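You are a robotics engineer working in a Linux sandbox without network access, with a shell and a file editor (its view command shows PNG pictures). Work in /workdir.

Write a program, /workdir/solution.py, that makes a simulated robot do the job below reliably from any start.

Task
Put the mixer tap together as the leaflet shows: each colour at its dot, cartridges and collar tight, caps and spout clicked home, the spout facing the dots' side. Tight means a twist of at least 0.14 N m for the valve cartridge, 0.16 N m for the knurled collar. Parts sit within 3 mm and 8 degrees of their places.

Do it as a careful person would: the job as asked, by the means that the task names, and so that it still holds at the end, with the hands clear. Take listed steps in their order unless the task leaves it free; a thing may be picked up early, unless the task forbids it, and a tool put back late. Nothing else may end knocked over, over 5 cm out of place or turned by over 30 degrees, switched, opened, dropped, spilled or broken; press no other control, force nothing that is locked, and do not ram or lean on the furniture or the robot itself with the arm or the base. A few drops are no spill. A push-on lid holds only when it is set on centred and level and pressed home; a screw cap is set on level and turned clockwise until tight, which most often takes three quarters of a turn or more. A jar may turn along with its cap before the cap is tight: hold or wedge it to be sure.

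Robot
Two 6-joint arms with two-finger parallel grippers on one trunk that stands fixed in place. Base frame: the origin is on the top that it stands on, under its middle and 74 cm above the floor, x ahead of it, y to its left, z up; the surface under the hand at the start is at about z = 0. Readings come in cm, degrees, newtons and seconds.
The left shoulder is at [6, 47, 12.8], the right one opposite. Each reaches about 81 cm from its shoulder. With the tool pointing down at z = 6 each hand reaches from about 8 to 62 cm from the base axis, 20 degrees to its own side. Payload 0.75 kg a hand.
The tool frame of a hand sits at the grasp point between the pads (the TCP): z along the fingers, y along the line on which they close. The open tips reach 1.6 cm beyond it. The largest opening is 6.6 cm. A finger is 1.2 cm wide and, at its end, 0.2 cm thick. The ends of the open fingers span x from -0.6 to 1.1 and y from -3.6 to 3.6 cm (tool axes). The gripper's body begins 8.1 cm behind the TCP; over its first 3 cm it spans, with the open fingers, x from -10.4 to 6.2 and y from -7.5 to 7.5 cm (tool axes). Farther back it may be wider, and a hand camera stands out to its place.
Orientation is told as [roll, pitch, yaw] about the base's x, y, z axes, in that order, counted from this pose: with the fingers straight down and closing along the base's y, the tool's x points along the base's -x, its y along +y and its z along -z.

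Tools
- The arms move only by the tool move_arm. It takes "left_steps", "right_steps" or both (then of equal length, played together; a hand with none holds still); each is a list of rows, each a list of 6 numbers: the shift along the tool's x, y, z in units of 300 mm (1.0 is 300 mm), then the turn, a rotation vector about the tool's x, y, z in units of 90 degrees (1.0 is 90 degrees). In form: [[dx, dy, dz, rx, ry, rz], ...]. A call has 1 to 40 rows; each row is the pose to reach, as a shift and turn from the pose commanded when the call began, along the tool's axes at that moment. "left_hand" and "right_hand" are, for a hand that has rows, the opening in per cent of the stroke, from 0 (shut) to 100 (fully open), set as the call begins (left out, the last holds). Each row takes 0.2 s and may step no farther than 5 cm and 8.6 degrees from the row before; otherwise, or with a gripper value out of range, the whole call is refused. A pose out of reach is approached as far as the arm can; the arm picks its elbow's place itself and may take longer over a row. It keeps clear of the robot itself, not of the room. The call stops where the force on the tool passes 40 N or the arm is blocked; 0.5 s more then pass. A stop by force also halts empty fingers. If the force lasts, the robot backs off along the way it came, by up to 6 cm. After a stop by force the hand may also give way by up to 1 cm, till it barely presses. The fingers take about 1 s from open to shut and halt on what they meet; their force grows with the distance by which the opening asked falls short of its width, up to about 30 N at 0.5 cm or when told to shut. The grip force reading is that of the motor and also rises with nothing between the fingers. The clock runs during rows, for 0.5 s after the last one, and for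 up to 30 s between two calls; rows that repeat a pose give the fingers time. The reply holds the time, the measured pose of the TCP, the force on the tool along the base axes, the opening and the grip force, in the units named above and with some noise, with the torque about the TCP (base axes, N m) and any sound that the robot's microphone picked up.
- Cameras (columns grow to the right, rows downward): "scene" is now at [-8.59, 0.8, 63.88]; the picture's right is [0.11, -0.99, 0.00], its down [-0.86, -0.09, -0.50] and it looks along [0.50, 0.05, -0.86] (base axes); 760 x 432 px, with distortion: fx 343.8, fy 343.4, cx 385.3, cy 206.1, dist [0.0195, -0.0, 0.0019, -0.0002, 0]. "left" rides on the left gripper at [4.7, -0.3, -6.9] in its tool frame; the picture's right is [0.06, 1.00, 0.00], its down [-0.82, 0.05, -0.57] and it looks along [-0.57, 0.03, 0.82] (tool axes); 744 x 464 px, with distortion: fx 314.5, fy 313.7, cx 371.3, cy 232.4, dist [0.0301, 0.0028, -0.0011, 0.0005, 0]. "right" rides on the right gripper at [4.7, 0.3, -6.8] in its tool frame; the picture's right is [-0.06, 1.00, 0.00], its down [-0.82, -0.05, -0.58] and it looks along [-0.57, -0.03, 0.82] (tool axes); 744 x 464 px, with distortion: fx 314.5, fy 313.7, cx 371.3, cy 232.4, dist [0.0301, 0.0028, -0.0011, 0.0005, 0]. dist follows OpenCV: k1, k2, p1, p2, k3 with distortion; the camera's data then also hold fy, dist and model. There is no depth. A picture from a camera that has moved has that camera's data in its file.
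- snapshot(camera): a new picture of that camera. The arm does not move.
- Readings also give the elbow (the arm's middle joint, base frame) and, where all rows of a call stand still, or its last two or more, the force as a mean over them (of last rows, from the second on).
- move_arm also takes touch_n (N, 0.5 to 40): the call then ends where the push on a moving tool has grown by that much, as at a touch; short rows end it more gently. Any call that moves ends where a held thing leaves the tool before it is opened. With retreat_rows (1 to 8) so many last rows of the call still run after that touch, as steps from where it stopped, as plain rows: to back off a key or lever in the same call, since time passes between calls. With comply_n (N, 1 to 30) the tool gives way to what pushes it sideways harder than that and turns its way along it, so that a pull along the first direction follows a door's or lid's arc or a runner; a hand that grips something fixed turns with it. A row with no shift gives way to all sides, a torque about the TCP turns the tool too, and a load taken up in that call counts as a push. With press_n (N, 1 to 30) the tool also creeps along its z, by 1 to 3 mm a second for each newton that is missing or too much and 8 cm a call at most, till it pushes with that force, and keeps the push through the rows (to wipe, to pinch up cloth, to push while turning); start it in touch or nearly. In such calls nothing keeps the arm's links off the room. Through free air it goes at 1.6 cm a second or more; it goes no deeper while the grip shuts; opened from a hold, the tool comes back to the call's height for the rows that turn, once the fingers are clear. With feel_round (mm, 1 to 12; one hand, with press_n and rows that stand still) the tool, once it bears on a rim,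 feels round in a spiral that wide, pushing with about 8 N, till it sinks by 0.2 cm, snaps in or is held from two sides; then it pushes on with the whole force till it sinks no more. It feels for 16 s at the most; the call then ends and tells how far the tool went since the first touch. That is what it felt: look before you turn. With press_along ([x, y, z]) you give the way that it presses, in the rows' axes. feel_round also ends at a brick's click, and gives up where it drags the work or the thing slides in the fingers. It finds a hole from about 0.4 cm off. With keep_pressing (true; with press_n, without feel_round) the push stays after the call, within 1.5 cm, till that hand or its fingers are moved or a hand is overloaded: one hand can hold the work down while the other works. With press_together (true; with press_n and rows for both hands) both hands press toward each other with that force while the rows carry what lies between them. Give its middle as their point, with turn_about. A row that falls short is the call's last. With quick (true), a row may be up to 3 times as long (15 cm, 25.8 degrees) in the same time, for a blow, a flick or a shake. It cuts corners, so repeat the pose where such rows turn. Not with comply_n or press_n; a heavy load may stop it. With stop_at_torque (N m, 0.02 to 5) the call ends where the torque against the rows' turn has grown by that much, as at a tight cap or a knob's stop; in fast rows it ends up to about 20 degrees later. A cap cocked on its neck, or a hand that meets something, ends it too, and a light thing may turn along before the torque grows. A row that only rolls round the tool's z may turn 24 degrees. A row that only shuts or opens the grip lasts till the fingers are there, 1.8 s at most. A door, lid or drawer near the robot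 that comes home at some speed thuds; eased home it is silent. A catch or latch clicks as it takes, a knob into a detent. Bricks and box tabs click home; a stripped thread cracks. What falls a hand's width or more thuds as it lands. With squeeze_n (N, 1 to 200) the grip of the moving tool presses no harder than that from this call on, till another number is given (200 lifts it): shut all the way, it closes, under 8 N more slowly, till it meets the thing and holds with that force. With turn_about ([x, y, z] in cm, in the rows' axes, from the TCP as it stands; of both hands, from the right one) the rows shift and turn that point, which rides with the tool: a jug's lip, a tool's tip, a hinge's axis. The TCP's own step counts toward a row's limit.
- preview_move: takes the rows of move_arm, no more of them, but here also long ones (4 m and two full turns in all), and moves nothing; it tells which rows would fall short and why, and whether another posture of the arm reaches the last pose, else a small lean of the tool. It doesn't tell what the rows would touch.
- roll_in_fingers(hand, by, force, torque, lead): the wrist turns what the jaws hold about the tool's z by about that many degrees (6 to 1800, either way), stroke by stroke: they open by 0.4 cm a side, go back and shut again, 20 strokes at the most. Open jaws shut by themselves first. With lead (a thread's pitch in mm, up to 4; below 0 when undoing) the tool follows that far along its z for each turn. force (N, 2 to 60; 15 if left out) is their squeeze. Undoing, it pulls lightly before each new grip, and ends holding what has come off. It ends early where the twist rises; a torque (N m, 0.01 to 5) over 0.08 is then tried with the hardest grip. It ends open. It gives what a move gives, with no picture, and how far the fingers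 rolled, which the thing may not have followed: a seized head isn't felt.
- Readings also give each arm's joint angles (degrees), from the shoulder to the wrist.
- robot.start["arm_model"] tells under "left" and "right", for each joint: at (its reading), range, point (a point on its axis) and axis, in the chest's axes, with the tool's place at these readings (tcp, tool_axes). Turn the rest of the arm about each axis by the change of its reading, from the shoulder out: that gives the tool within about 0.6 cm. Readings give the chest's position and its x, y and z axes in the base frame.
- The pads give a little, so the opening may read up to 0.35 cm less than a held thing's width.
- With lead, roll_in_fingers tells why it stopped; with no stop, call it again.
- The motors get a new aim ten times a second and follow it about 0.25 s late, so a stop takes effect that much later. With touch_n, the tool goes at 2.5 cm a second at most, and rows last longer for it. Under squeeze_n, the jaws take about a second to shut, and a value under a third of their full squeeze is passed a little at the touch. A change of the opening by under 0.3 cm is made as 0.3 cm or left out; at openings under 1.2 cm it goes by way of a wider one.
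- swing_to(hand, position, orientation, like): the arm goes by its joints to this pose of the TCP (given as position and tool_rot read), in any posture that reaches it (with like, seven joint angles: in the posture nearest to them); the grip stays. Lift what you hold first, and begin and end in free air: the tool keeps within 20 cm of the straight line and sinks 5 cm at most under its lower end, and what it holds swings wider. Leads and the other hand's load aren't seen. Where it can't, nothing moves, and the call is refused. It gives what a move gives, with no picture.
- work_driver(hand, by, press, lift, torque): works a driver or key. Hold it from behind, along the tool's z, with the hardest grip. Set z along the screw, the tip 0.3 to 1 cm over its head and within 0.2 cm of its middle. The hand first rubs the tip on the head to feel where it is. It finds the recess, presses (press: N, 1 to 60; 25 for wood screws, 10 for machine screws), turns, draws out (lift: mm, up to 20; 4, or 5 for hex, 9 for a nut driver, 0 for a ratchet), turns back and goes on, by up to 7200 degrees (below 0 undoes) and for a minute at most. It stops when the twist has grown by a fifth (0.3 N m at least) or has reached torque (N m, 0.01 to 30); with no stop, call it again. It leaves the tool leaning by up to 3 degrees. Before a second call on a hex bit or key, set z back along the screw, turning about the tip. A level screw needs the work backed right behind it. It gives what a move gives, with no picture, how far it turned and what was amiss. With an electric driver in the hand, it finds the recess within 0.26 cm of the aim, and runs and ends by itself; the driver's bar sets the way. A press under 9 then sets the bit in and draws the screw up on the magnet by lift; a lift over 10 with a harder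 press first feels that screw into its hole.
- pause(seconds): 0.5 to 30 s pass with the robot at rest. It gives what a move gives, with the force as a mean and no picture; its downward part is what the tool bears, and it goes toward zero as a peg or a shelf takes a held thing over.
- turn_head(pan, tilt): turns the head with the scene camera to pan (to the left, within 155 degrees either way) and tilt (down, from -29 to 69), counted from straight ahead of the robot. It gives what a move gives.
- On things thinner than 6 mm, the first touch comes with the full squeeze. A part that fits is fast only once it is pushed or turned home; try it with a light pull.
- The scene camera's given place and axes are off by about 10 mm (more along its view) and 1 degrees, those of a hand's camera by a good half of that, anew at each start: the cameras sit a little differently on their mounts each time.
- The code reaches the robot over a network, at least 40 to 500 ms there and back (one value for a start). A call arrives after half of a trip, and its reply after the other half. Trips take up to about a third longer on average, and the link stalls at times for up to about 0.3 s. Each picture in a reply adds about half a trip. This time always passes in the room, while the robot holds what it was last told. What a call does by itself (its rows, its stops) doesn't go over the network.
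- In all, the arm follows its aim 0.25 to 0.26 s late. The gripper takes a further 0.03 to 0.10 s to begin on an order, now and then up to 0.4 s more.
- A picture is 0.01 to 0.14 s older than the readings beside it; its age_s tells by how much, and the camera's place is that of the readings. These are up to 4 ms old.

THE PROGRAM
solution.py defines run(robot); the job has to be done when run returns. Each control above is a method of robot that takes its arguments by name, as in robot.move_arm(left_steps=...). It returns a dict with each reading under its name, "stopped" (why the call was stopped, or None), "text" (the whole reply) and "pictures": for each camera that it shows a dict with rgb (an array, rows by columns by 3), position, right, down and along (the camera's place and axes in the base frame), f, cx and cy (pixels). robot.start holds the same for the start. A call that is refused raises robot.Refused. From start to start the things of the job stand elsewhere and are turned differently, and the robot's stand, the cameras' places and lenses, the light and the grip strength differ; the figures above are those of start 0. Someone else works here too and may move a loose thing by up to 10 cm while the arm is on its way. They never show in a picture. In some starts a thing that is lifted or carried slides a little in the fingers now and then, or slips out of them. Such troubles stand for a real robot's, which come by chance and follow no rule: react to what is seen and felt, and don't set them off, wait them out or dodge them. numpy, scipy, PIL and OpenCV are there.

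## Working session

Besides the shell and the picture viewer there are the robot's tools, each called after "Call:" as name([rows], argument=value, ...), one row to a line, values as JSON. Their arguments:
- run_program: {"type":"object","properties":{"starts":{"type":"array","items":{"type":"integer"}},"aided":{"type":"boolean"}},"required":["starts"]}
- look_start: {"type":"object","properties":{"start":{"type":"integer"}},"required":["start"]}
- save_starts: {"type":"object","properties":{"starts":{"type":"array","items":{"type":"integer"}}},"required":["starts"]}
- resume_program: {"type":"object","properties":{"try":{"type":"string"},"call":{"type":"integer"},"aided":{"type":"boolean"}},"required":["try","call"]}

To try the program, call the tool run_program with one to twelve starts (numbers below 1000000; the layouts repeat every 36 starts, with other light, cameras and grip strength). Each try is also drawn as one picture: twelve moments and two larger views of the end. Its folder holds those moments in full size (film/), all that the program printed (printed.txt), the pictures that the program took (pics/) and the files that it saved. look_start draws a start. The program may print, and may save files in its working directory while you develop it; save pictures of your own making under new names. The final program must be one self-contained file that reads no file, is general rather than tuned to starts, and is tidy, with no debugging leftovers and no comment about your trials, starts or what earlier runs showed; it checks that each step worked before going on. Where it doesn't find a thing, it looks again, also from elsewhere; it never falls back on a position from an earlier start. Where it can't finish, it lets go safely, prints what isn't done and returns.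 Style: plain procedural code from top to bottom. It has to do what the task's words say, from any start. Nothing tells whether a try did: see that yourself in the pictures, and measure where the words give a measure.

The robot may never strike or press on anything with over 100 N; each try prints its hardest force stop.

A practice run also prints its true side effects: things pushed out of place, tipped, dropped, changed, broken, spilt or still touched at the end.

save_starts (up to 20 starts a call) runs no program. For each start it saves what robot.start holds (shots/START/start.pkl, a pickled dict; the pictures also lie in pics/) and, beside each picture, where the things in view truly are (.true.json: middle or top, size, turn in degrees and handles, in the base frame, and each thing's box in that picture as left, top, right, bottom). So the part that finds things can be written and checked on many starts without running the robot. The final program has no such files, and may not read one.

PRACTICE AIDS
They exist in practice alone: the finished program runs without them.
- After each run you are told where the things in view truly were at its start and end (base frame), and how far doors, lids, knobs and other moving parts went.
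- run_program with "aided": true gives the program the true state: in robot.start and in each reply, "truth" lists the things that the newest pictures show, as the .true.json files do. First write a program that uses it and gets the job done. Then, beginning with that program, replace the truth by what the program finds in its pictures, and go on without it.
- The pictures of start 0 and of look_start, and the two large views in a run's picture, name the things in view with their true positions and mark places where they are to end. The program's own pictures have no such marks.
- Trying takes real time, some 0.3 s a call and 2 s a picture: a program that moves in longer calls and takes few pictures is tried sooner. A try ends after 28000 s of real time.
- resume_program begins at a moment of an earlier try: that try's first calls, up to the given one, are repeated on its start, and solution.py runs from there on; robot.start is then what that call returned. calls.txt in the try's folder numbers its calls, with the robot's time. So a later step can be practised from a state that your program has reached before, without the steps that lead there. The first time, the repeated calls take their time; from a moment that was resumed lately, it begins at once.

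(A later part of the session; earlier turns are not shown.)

View /workdir/tmp/m173.png

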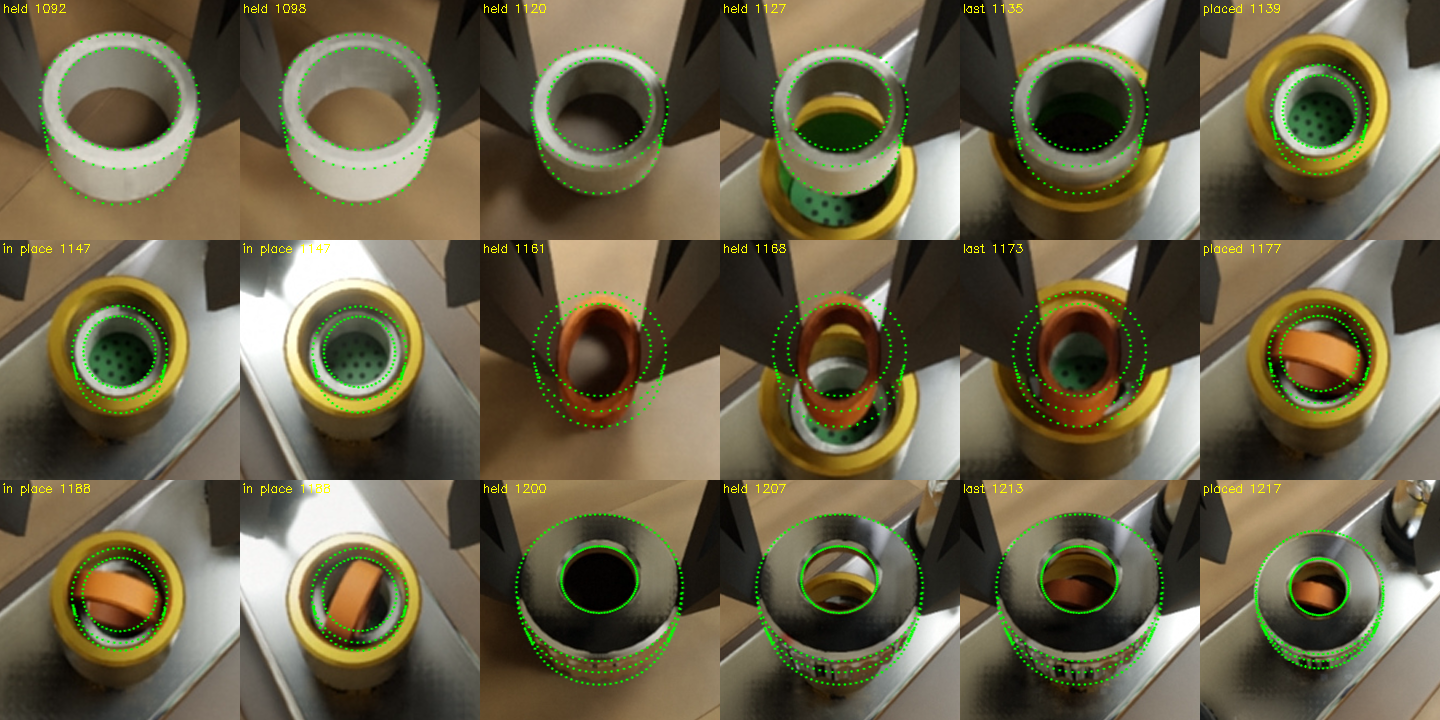

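View /workdir/tmp/m168.png

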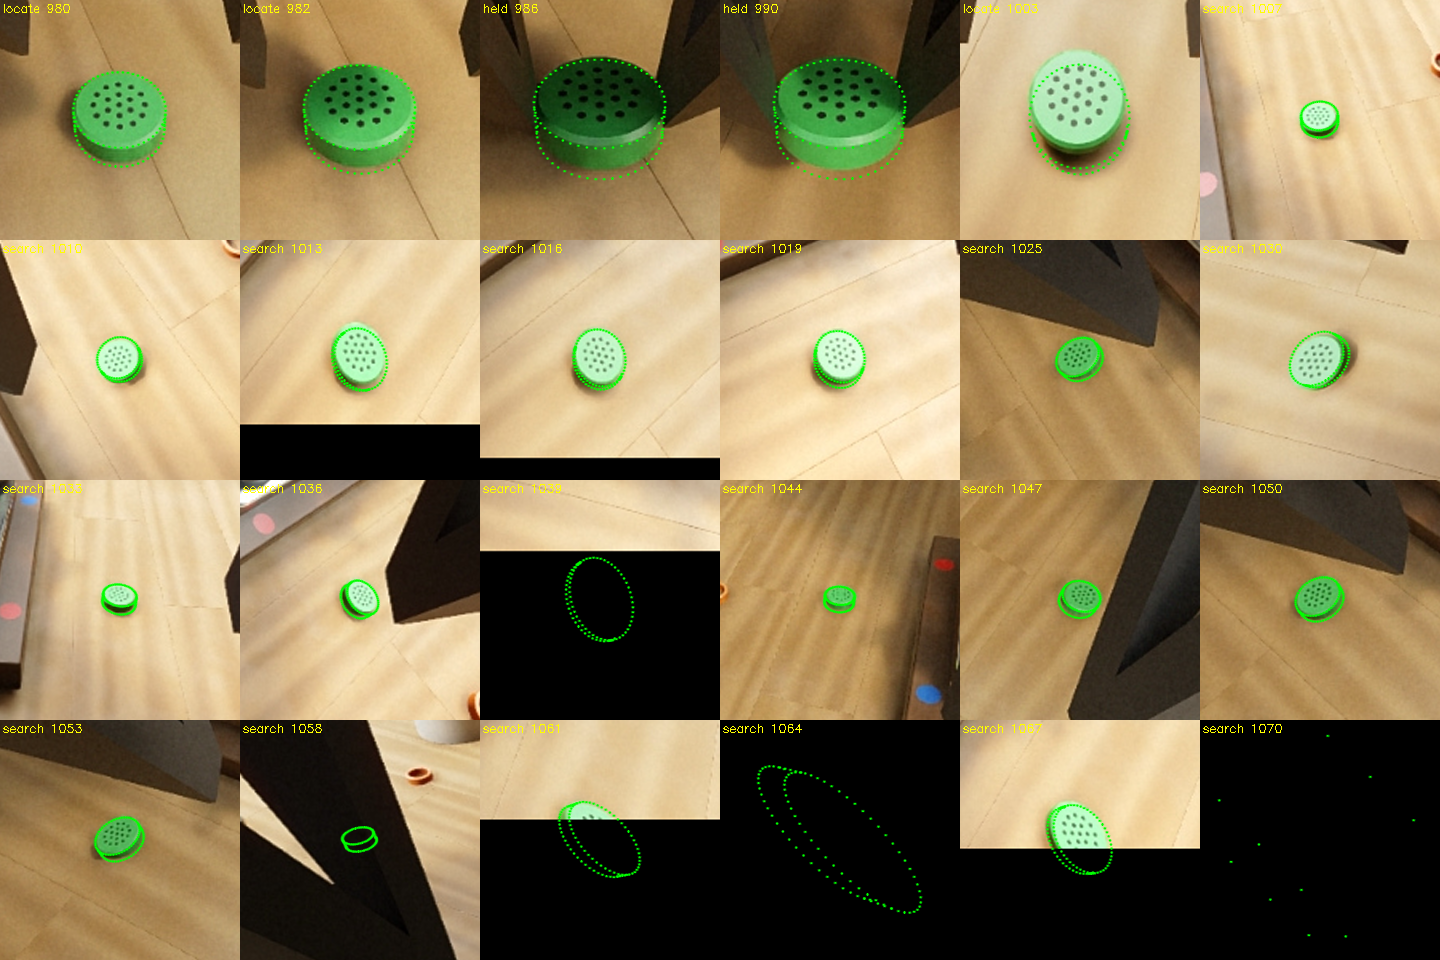

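```bash
cd /workdir; cat src/a_base.py src/c_shapes.py
```

```text
import re
from contextlib import suppress

import cv2
import numpy as np
from scipy.optimize import least_squares
from scipy.sparse import coo_matrix
from scipy.sparse.csgraph import connected_components
from scipy.spatial import cKDTree
from scipy.spatial.transform import Rotation

# ---------------------------------------------------------------- arm geometry (cm, degrees)

SIDE = {'left': -1, 'right': 1}
UPPER_ARM, FOREARM, HAND_LENGTH, ELBOW_BEND = 30.585, 30.0, 19.97, 11.23
JOINT_LOW = np.array([-60, -100, 24, -150, 12, -170])
JOINT_HIGH = np.array([74.5, 67, 168, 150, 122, 170])
FULL_OPENING = 6.6
DOWN = np.diag([-1.0, 1.0, -1.0])
UP = np.array([0.0, 0.0, 1.0])
ARM = {}


def turn(axis, degrees):
    """Rotation matrices about the x, y or z axis (0, 1, 2)."""
    angle = np.radians(degrees)
    i, j = (axis + 1) % 3, (axis + 2) % 3
    R = np.zeros(np.shape(angle) + (3, 3))
    R[..., axis, axis] = 1
    R[..., i, i] = R[..., j, j] = np.cos(angle)
    R[..., j, i] = np.sin(angle)
    R[..., i, j] = -np.sin(angle)
    return R


def frame(R=np.eye(3), p=(0, 0, 0)):
    T = np.zeros(np.broadcast_shapes(np.shape(R)[:-2], np.shape(p)[:-1]) + (4, 4))
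    T[..., :3, :3], T[..., :3, 3], T[..., 3, 3] = R, p, 1
    return T


def twist(v):
    """The frame given by a shift and a rotation vector."""
    return frame(Rotation.from_rotvec(v[3:6], degrees=True).as_matrix(), v[:3])


def rotvec(R):
    return Rotation.from_matrix(R[..., :3, :3]).as_rotvec(degrees=True)


def carry(T, points):
    return points @ np.swapaxes(T[..., :3, :3], -1, -2) + T[..., None, :3, 3]


def shifted(T, shift):
    return frame(p=shift) @ T


def length(v):
    return np.linalg.norm(v, axis=-1)


def wrap(degrees, period=360):
    return (degrees + period / 2) % period - period / 2


def heading_of(T):
    return np.degrees(np.arctan2(T[..., 1, 0], T[..., 0, 0]))


def tip_frame(p, heading, pitch=0.0):
    """Fingertips at p, closing level and across the heading; a negative pitch leans them along it."""
    return frame(turn(2, heading) @ turn(1, pitch) @ DOWN, p)


def shoulder(hand):
    return np.array([6.0, -47.0 * SIDE[hand], 12.8])


def forward(hand, q):
    """Tool frame and elbow for the joint angles q."""
    s = SIDE[hand]
    plane = turn(2, s * q[..., 0])
    fore = plane @ turn(1, q[..., 1] + q[..., 2])
    R = fore @ turn(2, s * q[..., 3]) @ turn(1, q[..., 4]) @ turn(2, s * q[..., 5])
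    elbow = shoulder(hand) + UPPER_ARM * (plane @ turn(1, q[..., 1] + ELBOW_BEND))[..., 2]
    return frame(R, elbow + FOREARM * fore[..., 2] + HAND_LENGTH * R[..., 2]), elbow


def inverse(hand, T):
    """Joint angles for tool frames, elbow up; what lies beyond reach gets a stretched elbow."""
    s = SIDE[hand]
    wrist = T[..., :3, 3] - HAND_LENGTH * T[..., :3, 2] - shoulder(hand)
    heading = np.degrees(np.arctan2(wrist[..., 1], wrist[..., 0]))
    bend = np.arccos(np.clip((length(wrist) ** 2 - UPPER_ARM ** 2 - FOREARM ** 2) / (2 * UPPER_ARM * FOREARM), -1, 1))
    lean = np.degrees(np.arctan2(length(wrist[..., :2]), wrist[..., 2])
                      - np.arctan2(FOREARM * np.sin(bend), UPPER_ARM + FOREARM * np.cos(bend)))
    bend = np.degrees(bend)
    M = np.swapaxes(turn(2, heading) @ turn(1, lean + bend), -1, -2) @ T[..., :3, :3]
    return np.stack([s * heading, lean - ELBOW_BEND, bend + ELBOW_BEND,
                     s * np.degrees(np.arctan2(M[..., 1, 2], M[..., 0, 2])),
                     np.degrees(np.arccos(np.clip(M[..., 2, 2], -1, 1))),
                     s * np.degrees(np.arctan2(M[..., 2, 1], -M[..., 2, 0]))], -1)


def flange(hand, q):
    """Where the tool truly is for the joint readings q."""
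    return ARM[hand]['base'] @ forward(hand, q + ARM[hand]['offset'])[0]


def tips(hand, q=None):
    return flange(hand, ARM[hand]['q'] if q is None else q) @ ARM[hand]['tips']


def joints_for(hand, T):
    arm = ARM[hand]
    return inverse(hand, np.linalg.inv(arm['base']) @ T @ np.linalg.inv(arm['tips'])) - arm['offset']


def in_range(q, spare=0.0):
    return ((q > JOINT_LOW + spare) & (q < JOINT_HIGH - spare)).all(-1)


# ---------------------------------------------------------------- the things, as sets of round solids

def solid(start, end, radius, colour='chrome', hole=0.0, taper=None, rims=True):
    """A cylinder or cone between two points; plain numbers are heights on the z axis."""
    start, end = [np.array(p, float) if np.ndim(p) else p * UP for p in (start, end)]
    axis = (end - start) / length(end - start)
    across = np.cross([0.36, 0.48, 0.8], axis)
    across /= length(across)
    return {'T': frame(np.c_[across, np.cross(axis, across), axis], start), 'height': length(end - start),
            'radii': (radius, taper or radius), 'hole': hole, 'colour': colour, 'rims': rims}


def moved(shape, T):
    return [dict(s, T=T @ s['T']) for s in shape]


def arch(degrees):
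    return np.array([ARCH_RADIUS * (1 - np.cos(np.radians(degrees))), 0, ARCH_HEIGHT + ARCH_RADIUS * np.sin(np.radians(degrees))])


ARCH_RADIUS, ARCH_HEIGHT, BOSS_SPACING = 4.3, 10.2, 7.5
SHAPES = {
    'seat seal': [solid(0, 0.8, 0.9, 'black', 0.42)],
    'base ring': [solid(0, 0.8, 2.3, 'black', 1.6)],
    'shroud': [solid(0, 3.0, 2.0, hole=1.6), solid(3.0, 3.4, 2.0, hole=0.5, taper=1.6)],
    'handle': [solid(0, 1.6, 1.1, hole=0.52)] + [
        solid(UP + a * d, UP + b * d, r, rims=False) for d in turn(2, np.arange(4) * 90)[..., 0]
        for a, b, r in ((1.1, 2.0, 0.35), (2.05, 2.75, 0.52))],
    'strainer': [solid(0, 0.8, 1.25, 'green')],
    'bush': [solid(0, 1.4, 1.25, 'white', 0.95)],
    'spout seal': [solid(0, 0.8, 1.25, 'orange', 0.97)],
    'collar': [solid(0, 1.2, 2.2, hole=1.85), solid(1.2, 1.8, 2.2, hole=0.98, taper=2.12)],
    'spout': [solid(2.6, 3.5, 1.3), solid(3.5, ARCH_HEIGHT, 0.9, rims=False),
              solid(arch(180), arch(180) - 2.7 * UP, 0.95, rims=False)]
    + [solid(arch(a), arch(a + 20), 0.9, rims=False) for a in range(0, 180, 20)],
    'spigot': [solid(0.2, 2.6, 0.85, 'brass'), solid(2.6, 3.5, 1.3), solid(3.5, ARCH_HEIGHT, 0.9, rims=False)],
    'stand': [solid(0, 2.6, 2.5, 'dark')],
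    'middle boss': [solid(4.4, 7.4, 1.77, 'brass', 1.37)],
}
for tint in ('red', 'blue'):
    SHAPES[tint + ' boss'] = [solid(4.4, 6.4, 1.46, 'brass', 1.04)]
    SHAPES[tint + ' cap'] = [solid(0, 0.8, 0.9, tint, 0.47), solid(0.8, 1.2, 0.9, tint, taper=0.7)]
    SHAPES[tint + ' cartridge'] = [solid(0, 1.2, 0.9, 'brass'), solid(1.2, 2.4, 1.35, 'brass'),
                                   solid(2.4, 3.0, 1.2, tint), solid(3.0, 5.8, 0.4, 'brass')]
SHAPES['bosses'] = (SHAPES['middle boss'] + moved(SHAPES['red boss'], frame(p=[0, BOSS_SPACING, 0]))
                    + moved(SHAPES['blue boss'], frame(p=[0, -BOSS_SPACING, 0])))


# ---------------------------------------------------------------- finding shapes in pictures

# Mean and spread of log(red / green), log(green / blue) and log brightness, as compared with the table.
COLOURS = {
    'wood': [[0.10, 0.16, 0.0], [0.08, 0.15, 0.3]], 'dark': [[0.15, 0.12, -0.8], [0.12, 0.17, 0.35]],
    'black': [[-0.08, -0.08, -0.7], [0.1, 0.12, 0.55]], 'white': [[-0.06, -0.08, 0.35], [0.08, 0.1, 0.3]],
    'green': [[-0.75, 0.45, -0.3], [0.2, 0.2, 0.6]], 'orange': [[0.42, 0.54, -0.1], [0.12, 0.17, 0.35]],
    'brass': [[0.22, 0.95, -0.4], [0.13, 0.3, 0.45]], 'red': [[0.85, 0.1, -0.45], [0.3, 0.18, 0.55]],
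    'blue': [[-0.52, -0.68, -0.25], [0.22, 0.2, 0.5]],
}
LABEL = {name: k + 1 for k, name in enumerate(COLOURS)}


def prepare(view):
    """Add to a view the direction of its edges and its colours as compared with the table's."""
    if 'edges' in view:
        return view
    view['clear'] = clear_pixels(view)
    log = np.log(cv2.GaussianBlur(view['rgb'].astype(np.float32), (0, 0), 0.8) + 10)
    gx, gy = cv2.Sobel(log, -1, 1, 0) / 8, cv2.Sobel(log, -1, 0, 1) / 8
    xx, yy, xy = (gx * gx).mean(2), (gy * gy).mean(2), (gx * gy).mean(2)
    edges = np.dstack([xx - yy, 2 * xy]) * (view['clear'] / (xx + yy + 0.045 ** 2))[..., None]
    view['edges'] = np.round(edges * 127).astype(np.int16)
    colours = np.dstack([log[..., 0] - log[..., 1], log[..., 1] - log[..., 2], log.mean(2)])
    small, weight = colours[2::4, 2::4], view['clear'][2::4, 2::4]
    weight = weight * np.exp(-((small[..., :2] - [0.26, 0.36]) ** 2 / [0.15 ** 2, 0.2 ** 2]).sum(2)).astype(np.float32) + np.float32(1e-9)
    table = cv2.GaussianBlur(small * weight[..., None], (0, 0), 15) / cv2.GaussianBlur(weight, (0, 0), 15)[..., None]
    colours -= cv2.resize(table, colours.shape[1::-1]) * np.float32([0.5, 0.5, 1])
    misfit = [(((colours - mean) / spread) ** 2) @ np.float32([0.5] * 3) + np.log(spread).sum()
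              for mean, spread in np.float32(list(COLOURS.values()))]
    view['colours'] = (np.argmin(misfit, 0) + 1).astype(np.uint8) * view['clear']
    return view


def without_edges_of(points, view):
    """The view with no edges where it shows the things that these points fill."""
    columns, rows = project(prepare(view), points).T
    height, width = view['clear'].shape
    covered = np.histogram2d(rows, columns, (height, width), ((0, height), (0, width)))[0]
    return dict(view, edges=view['edges'] * (cv2.blur(covered, (11, 11)) < 0.001)[..., None])


def hidden(points, eye, shape):
    """Which points some solid of the shape hides from the eye."""
    T = np.array([s['T'] for s in shape])
    p = (points - T[:, None, :3, 3]) @ T[:, :3, :3]
    d = ((eye - points) / length(eye - points)[:, None]) @ T[:, :3, :3] + 1e-9
    height, outer, hole = np.array([[s['height'], min(s['radii']), s['hole']] for s in shape]).T[..., None]
    ends = np.sort([-p[..., 2] / d[..., 2], (height - p[..., 2]) / d[..., 2]], 0)
    a, b, c = (d[..., :2] ** 2).sum(2), (p * d)[..., :2].sum(2), (p[..., :2] ** 2).sum(2)
    inside = []
    for radius in (outer - 0.03, hole + 0.03 * (hole > 0)):
        half = np.sqrt(np.maximum(b * b - a * (c - radius ** 2), 0))
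        inside.append(np.maximum(np.minimum((half - b) / a, ends[1]) - np.maximum((-half - b) / a, np.maximum(ends[0], 0)), 0))
    return (inside[0] - inside[1] > 0.06).any(0)


def outline(shape, eye, spacing, others=()):
    """What the eye sees of a shape: edge points with their directions, and surface points with their colours."""
    edges, skin, colours = [], [], []
    for s in shape:
        (r0, r1), height, hole = s['radii'], s['height'], s['hole']
        angles = np.linspace(0, 2 * np.pi, max(int(6.3 * r0 / spacing), 8), endpoint=False)
        out, onward = [np.c_[np.cos(a), np.sin(a), 0 * a] for a in (angles, angles + np.pi / 2)]
        e = (eye - s['T'][:3, 3]) @ s['T'][:3, :3]
        found = []
        if s['rims']:
            found = [[r * out + z * UP, onward] for r, z in ((r0, 0), (r1, height))[r0 != r1:]]
            found += [[hole * out + height * (e[2] > 0) * UP, onward]] * (hole > 0)
        share = (np.arange(int(height / spacing + 0.5))[:, None] + 0.5) / max(int(height / spacing + 0.5), 1)
        if r0 == r1 and length(e[:2]) > 1.2 * r0:
            for a in np.arctan2(e[1], e[0]) + np.array([-1, 1]) * np.arccos(r0 / length(e[:2])):
                found.append([[r0 * np.cos(a), r0 * np.sin(a), 0] + share * height * UP, 0 * share + UP])
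        edges += [np.stack([carry(s['T'], p), d @ s['T'][:3, :3].T], 1) for p, d in found]
        if s['colour'] != 'chrome':
            top = out[::2] * (r1 + hole) / 2 + height * (e[2] > 0) * UP
            side = out[out @ e > 0.35 * length(e)] * (r0 + r1) / 2 + height / 2 * UP
            skin.append(carry(s['T'], np.r_[top[:len(top) * int(abs(e[2]) > 0.3 * length(e))], side]))
            colours += [LABEL[s['colour']]] * len(skin[-1])
    edges, skin = np.concatenate(edges), np.concatenate(skin + [np.zeros((0, 3))])
    seen = ~hidden(np.r_[edges[:, 0], skin], eye, list(shape) + list(others))
    return edges[seen[:len(edges)]], skin[seen[len(edges):]], np.array(colours)[seen[len(edges):]]


def likeness(shape, poses, views, others=(), spacing=0.3):
    """How well the views show the shape at each of some nearby poses, by edges and colours: 0 to 1."""
    middle, sums, weights = poses[len(poses) // 2], np.zeros((2, len(poses))), np.zeros((2, 1))
    back = np.linalg.inv(middle)
    for view in views:
        edges, skin, colours = outline(shape, carry(back, view['T'][None, :3, 3])[0], spacing, moved(others, back))
        at = project(view, carry(middle, np.r_[edges[:, 0], skin]))
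        clear = sample(prepare(view)['clear'], at) > 0
        along = project(view, carry(middle, edges[:, 0] + 0.01 * edges[:, 1])) - at[:len(edges)]
        angle = 2 * np.arctan2(along[:, 1], along[:, 0])
        pixels = project(view, carry(poses, np.r_[edges[:, 0], skin]))
        across = -np.c_[np.cos(angle), np.sin(angle)] * clear[:len(edges), None] / 127
        sums[0] += (sample(view['edges'], pixels[:, :len(edges)]) * across).sum((1, 2))
        sums[1] += (sample(view['colours'], pixels[:, len(edges):]) == colours) @ (1.0 * clear[len(edges):])
        weights[:, 0] += clear[:len(edges)].sum(), clear[len(edges):].sum()
    edges, colours = (sums + [[0], [1]]) / (weights + [[8], [1]])
    return edges * (0.3 + 0.7 * colours)


def fit(shape, pose, views, spans, step, others=(), rounds=3):
    """Search round a pose for the best likeness. Each span is a shift and a turn about the pose's origin, either way."""
    spans = np.array(spans, float)
    size = max(length(s['T'][:3, 3]) + s['radii'][0] for s in shape)
    reach = length(spans[:, :3]) + np.radians(length(spans[:, 3:])) * size
    for _ in range(rounds):
        counts = np.ceil(reach / step - 1e-6).astype(int)
        grid = np.stack(np.meshgrid(*[np.linspace(-1, 1, 2 * n + 1) for n in counts], indexing='ij'), -1).reshape(-1, len(spans)) @ spans
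        poses = frame(Rotation.from_rotvec(grid[:, 3:], degrees=True).as_matrix() @ pose[:3, :3], pose[:3, 3] + grid[:, :3])
        scores = likeness(shape, poses, views, others, np.clip(3 * step, 0.15, 0.5))
        pose, spans, reach, step = poses[scores.argmax()], spans / counts[:, None] * 0.8, reach / counts * 0.8, step * 0.4
    return pose, scores.max()


def sliding(cm, degrees=0):
    """Spans for a thing that slides, and perhaps turns, on a level surface."""
    return [[cm, 0, 0, 0, 0, 0], [0, cm, 0, 0, 0, 0]] + [[0, 0, 0, 0, 0, degrees]] * (degrees > 0)


def best_views(views, point, count):
    """The views that show the surroundings of a point largest."""
    around = point + 1.2 * turn(2, np.arange(4) * 90)[..., 0]
    views = [v for v in views if sample(prepare(v)['clear'], project(v, around)).all() and v['T'][2, 3] > point[2] + 3]
    return sorted(views, key=lambda v: length(v['T'][:3, 3] - point) ** 2 / (v['T'][2, 3] - point[2]))[:count]


def plan_view(views, grid):
    """For level points: how much the views show there of edges (0) and of each colour (its label)."""
    total, weights = np.zeros(grid.shape[:2] + (len(LABEL) + 1,)), 1e-9
    for view in views:
        pixels, sight = project(prepare(view), grid), view['T'][:3, 3] - grid
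        labels = sample(view['colours'], pixels)
        weight = (labels > 0) * np.maximum(sight[..., 2] / length(sight) - 0.4, 0) / length(sight)
        shares = 1.0 * (labels[..., None] == np.arange(len(LABEL) + 1))
        shares[..., 0] = length(sample(view['edges'], pixels) / 127)
        total, weights = total + shares * weight[..., None], weights + weight
    return total / weights[..., None]
```

```bash
cd /workdir; cat src/d_find.py; . ./st.sh; st 066_start171 1 260; grep -h -A12 "^spout seal middle" runs/06[0-6]_*/notes.txt | grep -E "^  shut" | awk '{print $2}' | sort -n | tr '\n' ' '
```

```text
# ---------------------------------------------------------------- finding the things on the table

CELL = 0.3
TABLE = np.stack(np.meshgrid(np.arange(-6, 70, CELL), np.arange(-56, 70, CELL), [0.0], indexing='ij'), -1)[:, :, 0]
BOARD = np.array([[-5.1, -12, 0], [4.2, 12, 2.4]])
SHEET = np.array([21, 29.7, 0])  # the leaflet's upper corner
RACK = np.array([[-2, -7.5, 0], [2, 7.5, 1.2]])
TYPICAL_LIKENESS = {'strainer': 0.7, 'spout seal': 0.65, 'red cartridge': 0.35, 'blue cartridge': 0.35, 'red cap': 0.6,
                    'blue cap': 0.6, 'base ring': 0.5, 'seat seal': 0.65, 'collar': 0.58, 'handle': 0.42, 'shroud': 0.53,
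                    'bush': 0.65, 'spout': 0.4}
LANDMARKS = ['strainer', 'spout seal', 'red cap', 'blue cap'] + ['seat seal', 'base ring'] * 2
STEADY = ['base ring', 'handle', 'spout']  # these don't come to rest on their side
REVERSIBLE = ['seat seal', 'strainer', 'bush', 'spout seal']
SMALL = REVERSIBLE + ['red cap', 'blue cap']
CUPPED = ['shroud', 'red cap', 'blue cap', 'collar']
WORLD = {}


def blurred(image, cm):
    return cv2.GaussianBlur(image, (0, 0), cm / CELL)


def peaks(evidence, count, apart):
    """The places on the table with the most evidence."""
    evidence, least, spots = evidence.copy(), 0.02 * evidence.max(), []
    while len(spots) < count and evidence.max() > least:
        spots.append(TABLE.reshape(-1, 3)[evidence.argmax()])
        evidence[length(TABLE - spots[-1]) < apart] = 0
    return spots


def patches(image, size):
    return np.maximum(blurred(image, size) - blurred(image, size + 2), 0)


def likely_spots(name, plan, cells, count, thorough):
    """Where the plan view has a patch of edges and of the colours that suit a thing; for chrome, or to be thorough,
    also where it has edges of any colour, or crisp ones."""
    name = 'stand' if name == 'spout' else name
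    size, labels = 0.8 * radius_of(name), {LABEL[s['colour']] for s in SHAPES[name] if s['colour'] in LABEL}
    edges, spots = patches(plan[..., 0], size) * cells, []
    if labels:
        spots += peaks(edges * np.prod([patches(plan[..., label], size) for label in labels], 0), count, 2)
    if thorough or not labels:
        crisp = patches(np.abs(plan[..., 0] - blurred(plan[..., 0], 0.5)), 1.2)
        spots += peaks(edges, 2 * count, 2) + peaks(crisp * cells, count, 2)
    return spots


def yawed(angles):
    return frame(turn(2, np.array(angles, float)))


def height_of(name):
    return SHAPES[name][-1]['T'][2, 3] + SHAPES[name][-1]['height']


def radius_of(name):
    return max(s['radii'][0] for s in SHAPES[name])


def upside_down(name):
    return frame(DOWN, height_of(name) * UP)


def on_its_side(name):
    return yawed(range(0, 180 if name in REVERSIBLE else 360, 15)) @ frame(turn(1, 90), [-height_of(name) / 2, 0, radius_of(name)])


def resting_poses(name, fallen):
    """The ways in which a thing may lie about, each at several turns, with its middle over the origin."""
    if name == 'spout':
        return [yawed(range(0, 360, 10)) @ frame(turn(1, 3), [-0.07, 0, 0])]
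    ways = [yawed({'handle': range(0, 90, 10), 'bosses': range(-90, 90, 6)}.get(name, [0]))]
    if 'cartridge' in name or fallen and name not in STEADY:
        ways.append(on_its_side(name))
    return ways + [[upside_down(name)]] * (fallen and name in CUPPED)


def rated(name, pose, score):
    """A pose with its likeness as a share of the usual one. That is lower for a small part on its side, in its own shade;
    and an upturned cap suits the upright outline as well as its own."""
    allowance = 0.93 if pose[2, 2] < -0.7 else 0.72 if pose[2, 2] < 0.7 and name in SMALL else 1
    return pose, score / (allowance * TYPICAL_LIKENESS.get(name, 1))


def recognise(name, spot, views, reach, fallen=False):
    """The likeliest pose of a thing near a spot, and its rating."""
    shape, near, fits = SHAPES[name], best_views(views, spot, 4), []
    core = [s for s in shape if length(s['T'][:2, 3]) + length(s['T'][:2, 2]) < 0.01]
    if name in ('handle', 'spout'):
        pose, score = fit(core, frame(p=spot), near, sliding(reach), 0.2, rounds=1)
        spot, reach = pose[:3, 3], 0.2
        if score < 0.15:
            return pose, 0
    for rests in resting_poses(name, fallen):
        pose = max((fit(shape, shifted(rest, spot), near, sliding(reach), 0.2, rounds=1) for rest in rests), key=lambda f: f[1])[0]
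        fits.append(rated(name, *fit(shape, pose, near, sliding(0.3, 6 * (len(rests) > 1)), 0.12)))
    return max(fits, key=lambda f: f[1])


def middle_of(name, pose):
    return carry(pose, np.mean([s['T'][:3, 3] + s['T'][:3, 2] * s['height'] / 2 for s in SHAPES[name]], 0)[None])[0]


def sight_landmarks(views, things, reach):
    """Sightings of the things' middles, each measured in one view alone, and their heights."""
    sightings, heights = [], {}
    for thing in things:
        name, pose, landmark, rows = thing['name'], thing['pose'], -1 - len(heights), []
        for view in best_views(views, pose[:3, 3], 10):
            own, score = fit(SHAPES[name], pose, [view], sliding(reach), 0.15)
            seen = (middle_of(name, own) - view['T'][:3, 3]) @ view['T'][:3, :3]
            if score > 0.4:
                rows.append([view['number'], landmark, *(seen[:2] / seen[2])])
        if len(rows) >= 2:
            sightings, heights[landmark] = sightings + rows, middle_of(name, pose)[2]
    return np.array(sightings).reshape(-1, 4), heights


def find_leaflet(points):
    """The leaflet's frame (x along its foot from its middle, y up its face), from the features on it."""
    points = points[points[:, 2] > 1]
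    trios = points[np.random.default_rng(0).integers(len(points), size=(400, 3))]
    normals = np.cross(trios[:, 1] - trios[:, 0], trios[:, 2] - trios[:, 0])
    flat = np.abs(((points - trios[:, :1]) * normals[:, None]).sum(2)) < 0.4 * length(normals)[:, None]
    points = points[flat[flat.sum(1).argmax()]]
    normal = np.linalg.svd(points - points.mean(0))[2][2]
    normal *= np.sign(normal[2])
    foot = np.cross(UP, normal) / length(normal[:2])
    slope = np.cross(normal, foot)
    ends = np.percentile((points - points.mean(0)) @ foot, [1.5, 98.5])
    origin = points.mean(0) + foot * ends.mean() - slope * points[:, 2].mean() / slope[2]
    WORLD['leaflet'] = frame(np.c_[foot, slope, normal], origin)


def centre_leaflet(views):
    """Shift the leaflet's frame along its foot till both side edges lie on steps from white to the browner room."""
    shifts, steps = np.arange(-4, 4, 0.1), 0
    for way in (-1, 1):
        strip = carry(WORLD['leaflet'], np.stack(np.meshgrid(shifts + way * SHEET[0], np.arange(1, 14, 0.5), [0]), -1)[:, :, 0])
        for view in views:
            pixels = project(view, strip)
            colours, seen = np.log(sample(view['rgb'], pixels) + 10.0), sample(prepare(view)['clear'], pixels)
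            paleness = 2 * colours[..., 2] - colours[..., 0]
            steps += way * ((paleness[:, :-6] - paleness[:, 6:]).clip(-0.4, 0.4) * seen[:, :-6] * seen[:, 6:]).sum(0)
    WORLD['leaflet'] = WORLD['leaflet'] @ frame(p=[shifts[steps.argmax() + 3], 0, 0])


def within(T, low, high):
    """The cells of the table within a rectangle that lies along the x axis of T."""
    offset = (TABLE - T[:3, 3]) @ turn(2, heading_of(T))[:, :2]
    return ((offset > low) & (offset < high)).all(-1)


def open_table():
    """The cells of the table where loose things can lie."""
    cells = ~within(WORLD['leaflet'], [1 - SHEET[0], 0], [SHEET[0] - 1, 40]) & (length(TABLE) > 6)
    for hand in SIDE:
        offset = (TABLE - shoulder(hand))[..., :2]
        cells &= (length(offset) > 11.5) & ((offset[..., 0] > 0) | (offset[..., 1] * SIDE[hand] > 8))
    for name, corners in (('tap', BOARD), ('rack', RACK)):
        if name in WORLD:
            cells &= ~within(WORLD[name], *corners[:, :2])
    return cells


def find_tap(views):
    """The tap's frame, with the dots toward -x, and the side of each colour."""
    brass = blurred(plan_view(views, TABLE + 5.5 * UP)[..., LABEL['brass']] * open_table(), 1.2)
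    tap, score = max((recognise('bosses', spot, views, 1.6) for spot in peaks(brass, 7, 4)), key=lambda f: f[1])
    for pose in tap @ yawed([0, 180]):
        dots = carry(pose, np.array([[[-4 + dx, y, 2.4] for dx in (-0.4, 0, 0.4)] for y in (-BOSS_SPACING, BOSS_SPACING)]))
        shares = plan_view(views, dots).mean(1)[:, [LABEL['red'], LABEL['blue']]]
        red = int(shares[1, 0] + shares[0, 1] > shares[0, 0] + shares[1, 1])
        if score > 0.15 and min(shares[red, 0], shares[1 - red, 1]) > 0.15:
            WORLD.update(tap=pose, bosses={'red': (2 * red - 1) * BOSS_SPACING, 'blue': (1 - 2 * red) * BOSS_SPACING, 'middle': 0})
    DEBUG['tap'] = score, shares  # DEBUG


def find_rack(views):
    """The frame of the low rack: where edges best make up all four sides of its outline."""
    edges = plan_view(views, TABLE + RACK[1, 2] * UP)[..., 0]
    edges, half, tries = (edges - blurred(edges, 1)) * open_table(), RACK[1, :2], []
    for yaw in range(-90, 90, 3):
        offset = CELL * np.stack(np.meshgrid(*[np.arange(-28, 29)] * 2, indexing='ij'), -1) @ turn(2, yaw)[:2, :2]
        sides = [(np.abs(offset[..., k] - way * half[k]) < 0.35) & (np.abs(offset[..., 1 - k]) < half[1 - k])
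                 for k in (0, 1) for way in (-1, 1)]
        sides = np.array([cv2.filter2D(edges, -1, side / side.sum()) for side in sides])
        score = sides.min(0) + sides.mean(0)
        tries.append((score.max(), frame(turn(2, yaw), TABLE.reshape(-1, 3)[score.argmax()])))
    DEBUG['rack'] = max(t[0] for t in tries)  # DEBUG
    rough, corners = max(tries, key=lambda t: t[0])[1], RACK[1] * [[1, 1, 1], [1, -1, 1], [-1, -1, 1], [-1, 1, 1]]
    brim = [solid(a, b, 0.02, rims=False) for a, b in zip(corners, np.roll(corners, 1, 0))]
    WORLD['rack'] = fit(brim, rough, best_views(views, rough[:3, 3], 8), sliding(0.6, 5), 0.15)[0]
    DEBUG['rough'] = rough  # DEBUG


def footprint(name, pose):
    """The cells of the table under and round a thing."""
    cells = np.zeros(TABLE.shape[:2], bool)
    for s in moved(SHAPES[name], pose):
        for point in carry(s['T'], np.linspace(0, s['height'], 3)[:, None] * UP):
            cells |= length((TABLE - point)[..., :2]) < s['radii'][0] + 0.3
    return cells


def credit(views, pose, rating, name):
    """How far a find is to be trusted: chance edges more easily suit few views."""
    count = len(best_views(views, middle_of(name, pose) * [1, 1, 0], 4))
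    return rating * count / (count + 1)


def find_things(views, names, area, standards, known=(), count=10, floor=0):
    """Search an area for things of these names: first for those that show clearly, then more thoroughly, and to the
    second standard, for the rest. Among known things, the missing ones may have fallen. Returns the finds."""
    missing, found, plans, tries = list(names), list(known), {}, []
    for thorough, standard in enumerate(standards):
        cells = area & ~np.any([footprint(thing['name'], thing['pose']) for thing in found], 0)
        for name in dict.fromkeys(missing):
            level = floor + (3.2 if name == 'shroud' else 1.1)
            if level not in plans:
                plans[level] = plan_view(views, TABLE + level * UP)
            spots = likely_spots(name, plans[level], cells, count, thorough)
            tries += [(*recognise(name, spot + floor * UP, views, 1.8, bool(known)), name) for spot in spots]
        DEBUG['tries'] = tries  # DEBUG
        for pose, rating, name in sorted(tries, key=lambda t: -credit(views, *t)):
            apart = all(length((middle_of(name, pose) - middle_of(thing['name'], thing['pose']))[:2])
                        > max(radius_of(name), radius_of(thing['name'])) + 0.8 for thing in found)
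            if name in missing and apart and (credit(views, pose, rating, name) / 0.8 if known else rating) > standard:
                found.append({'name': name, 'pose': pose})
                found[-1]['score'] = rating  # DEBUG
                missing.remove(name)
    return found[len(known):]


def find_on_ledges(views, name, known):
    """Search for a small part on the board, apart from the tap's body and the dots, and on the rack."""
    dots = [{'name': name, 'pose': WORLD['tap'] @ frame(p=[-4, y, 0])} for y in (-BOSS_SPACING, BOSS_SPACING)]
    board = within(WORLD['tap'], *BOARD[:, :2]) & ~within(WORLD['tap'], [-3.2, -11], [3.2, 11])
    return (find_things(views, [name], board, [0.9], known + dots, floor=BOARD[1, 2])
            or find_things(views, [name], within(WORLD['rack'], *RACK[:, :2]), [0.9], known, floor=RACK[1, 2]))


def calibrate(views):
    """Work out both arms' errors from the survey: by the fingers, by features, and by parts of known height."""
    for hand in SIDE:
        sight_fingers(hand, [view for view in views if view['hand'] == hand])
    for number, view in enumerate(views):
        view['number'] = number
    features = match_features(views)
    find_leaflet(adjust(views, features, {}))
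    for reach in (2, 0.6):
        sightings, heights = sight_landmarks(views, find_things(views, LANDMARKS, open_table(), [0.45], count=4), reach)
        find_leaflet(adjust(views, np.r_[features, sightings], heights))
    centre_leaflet(views)
seat seal blue right [ 45.34 -35.7 ] cost 3.4 head -75 pitch 10 w 1.8 
  locate [0.1 0.  0. ] 1.19
  locate [0.02 0.02 0.  ] 1.12
  at [-0.04 -0.03 -0.03]
  shut 1.7 [-0.   -0.06 -0.06] elbow 103
  square 0.06 0.70
  in hand [0.1 0.  0. ] 0.98 w 1.7 
  down 5.98 [0. 0.] [0.01 0.07 0.04] [-0.02 -0.02  0.1 ] [ 0.   0.6 -0.5] 0.1
  last 
  placed 
  tamp [0.13 0.23 0.84] [ 0.7  1.5 10.5] 0.0 0.84
  tamp [0.38 0.17 0.79] [0.7 0.9 8.2] 0.0 0.79
  tamp [0.35 0.33 0.75] [1.4 0.7 7.3] 0.0 0.75
1.03 1.28 1.35 1.4 1.44 1.44 1.49 1.51 1.52 1.52 1.53 1.53 1.54 1.54 1.54 1.55 1.55 1.55 1.55 1.55 1.56 1.56 1.56 1.56 1.57 1.57 1.57 1.57 1.58 1.58 1.58 1.59 1.6 1.61 1.62 1.62 1.63 1.63 1.63 1.63 1.66 1.73 1.76 1.76 
```

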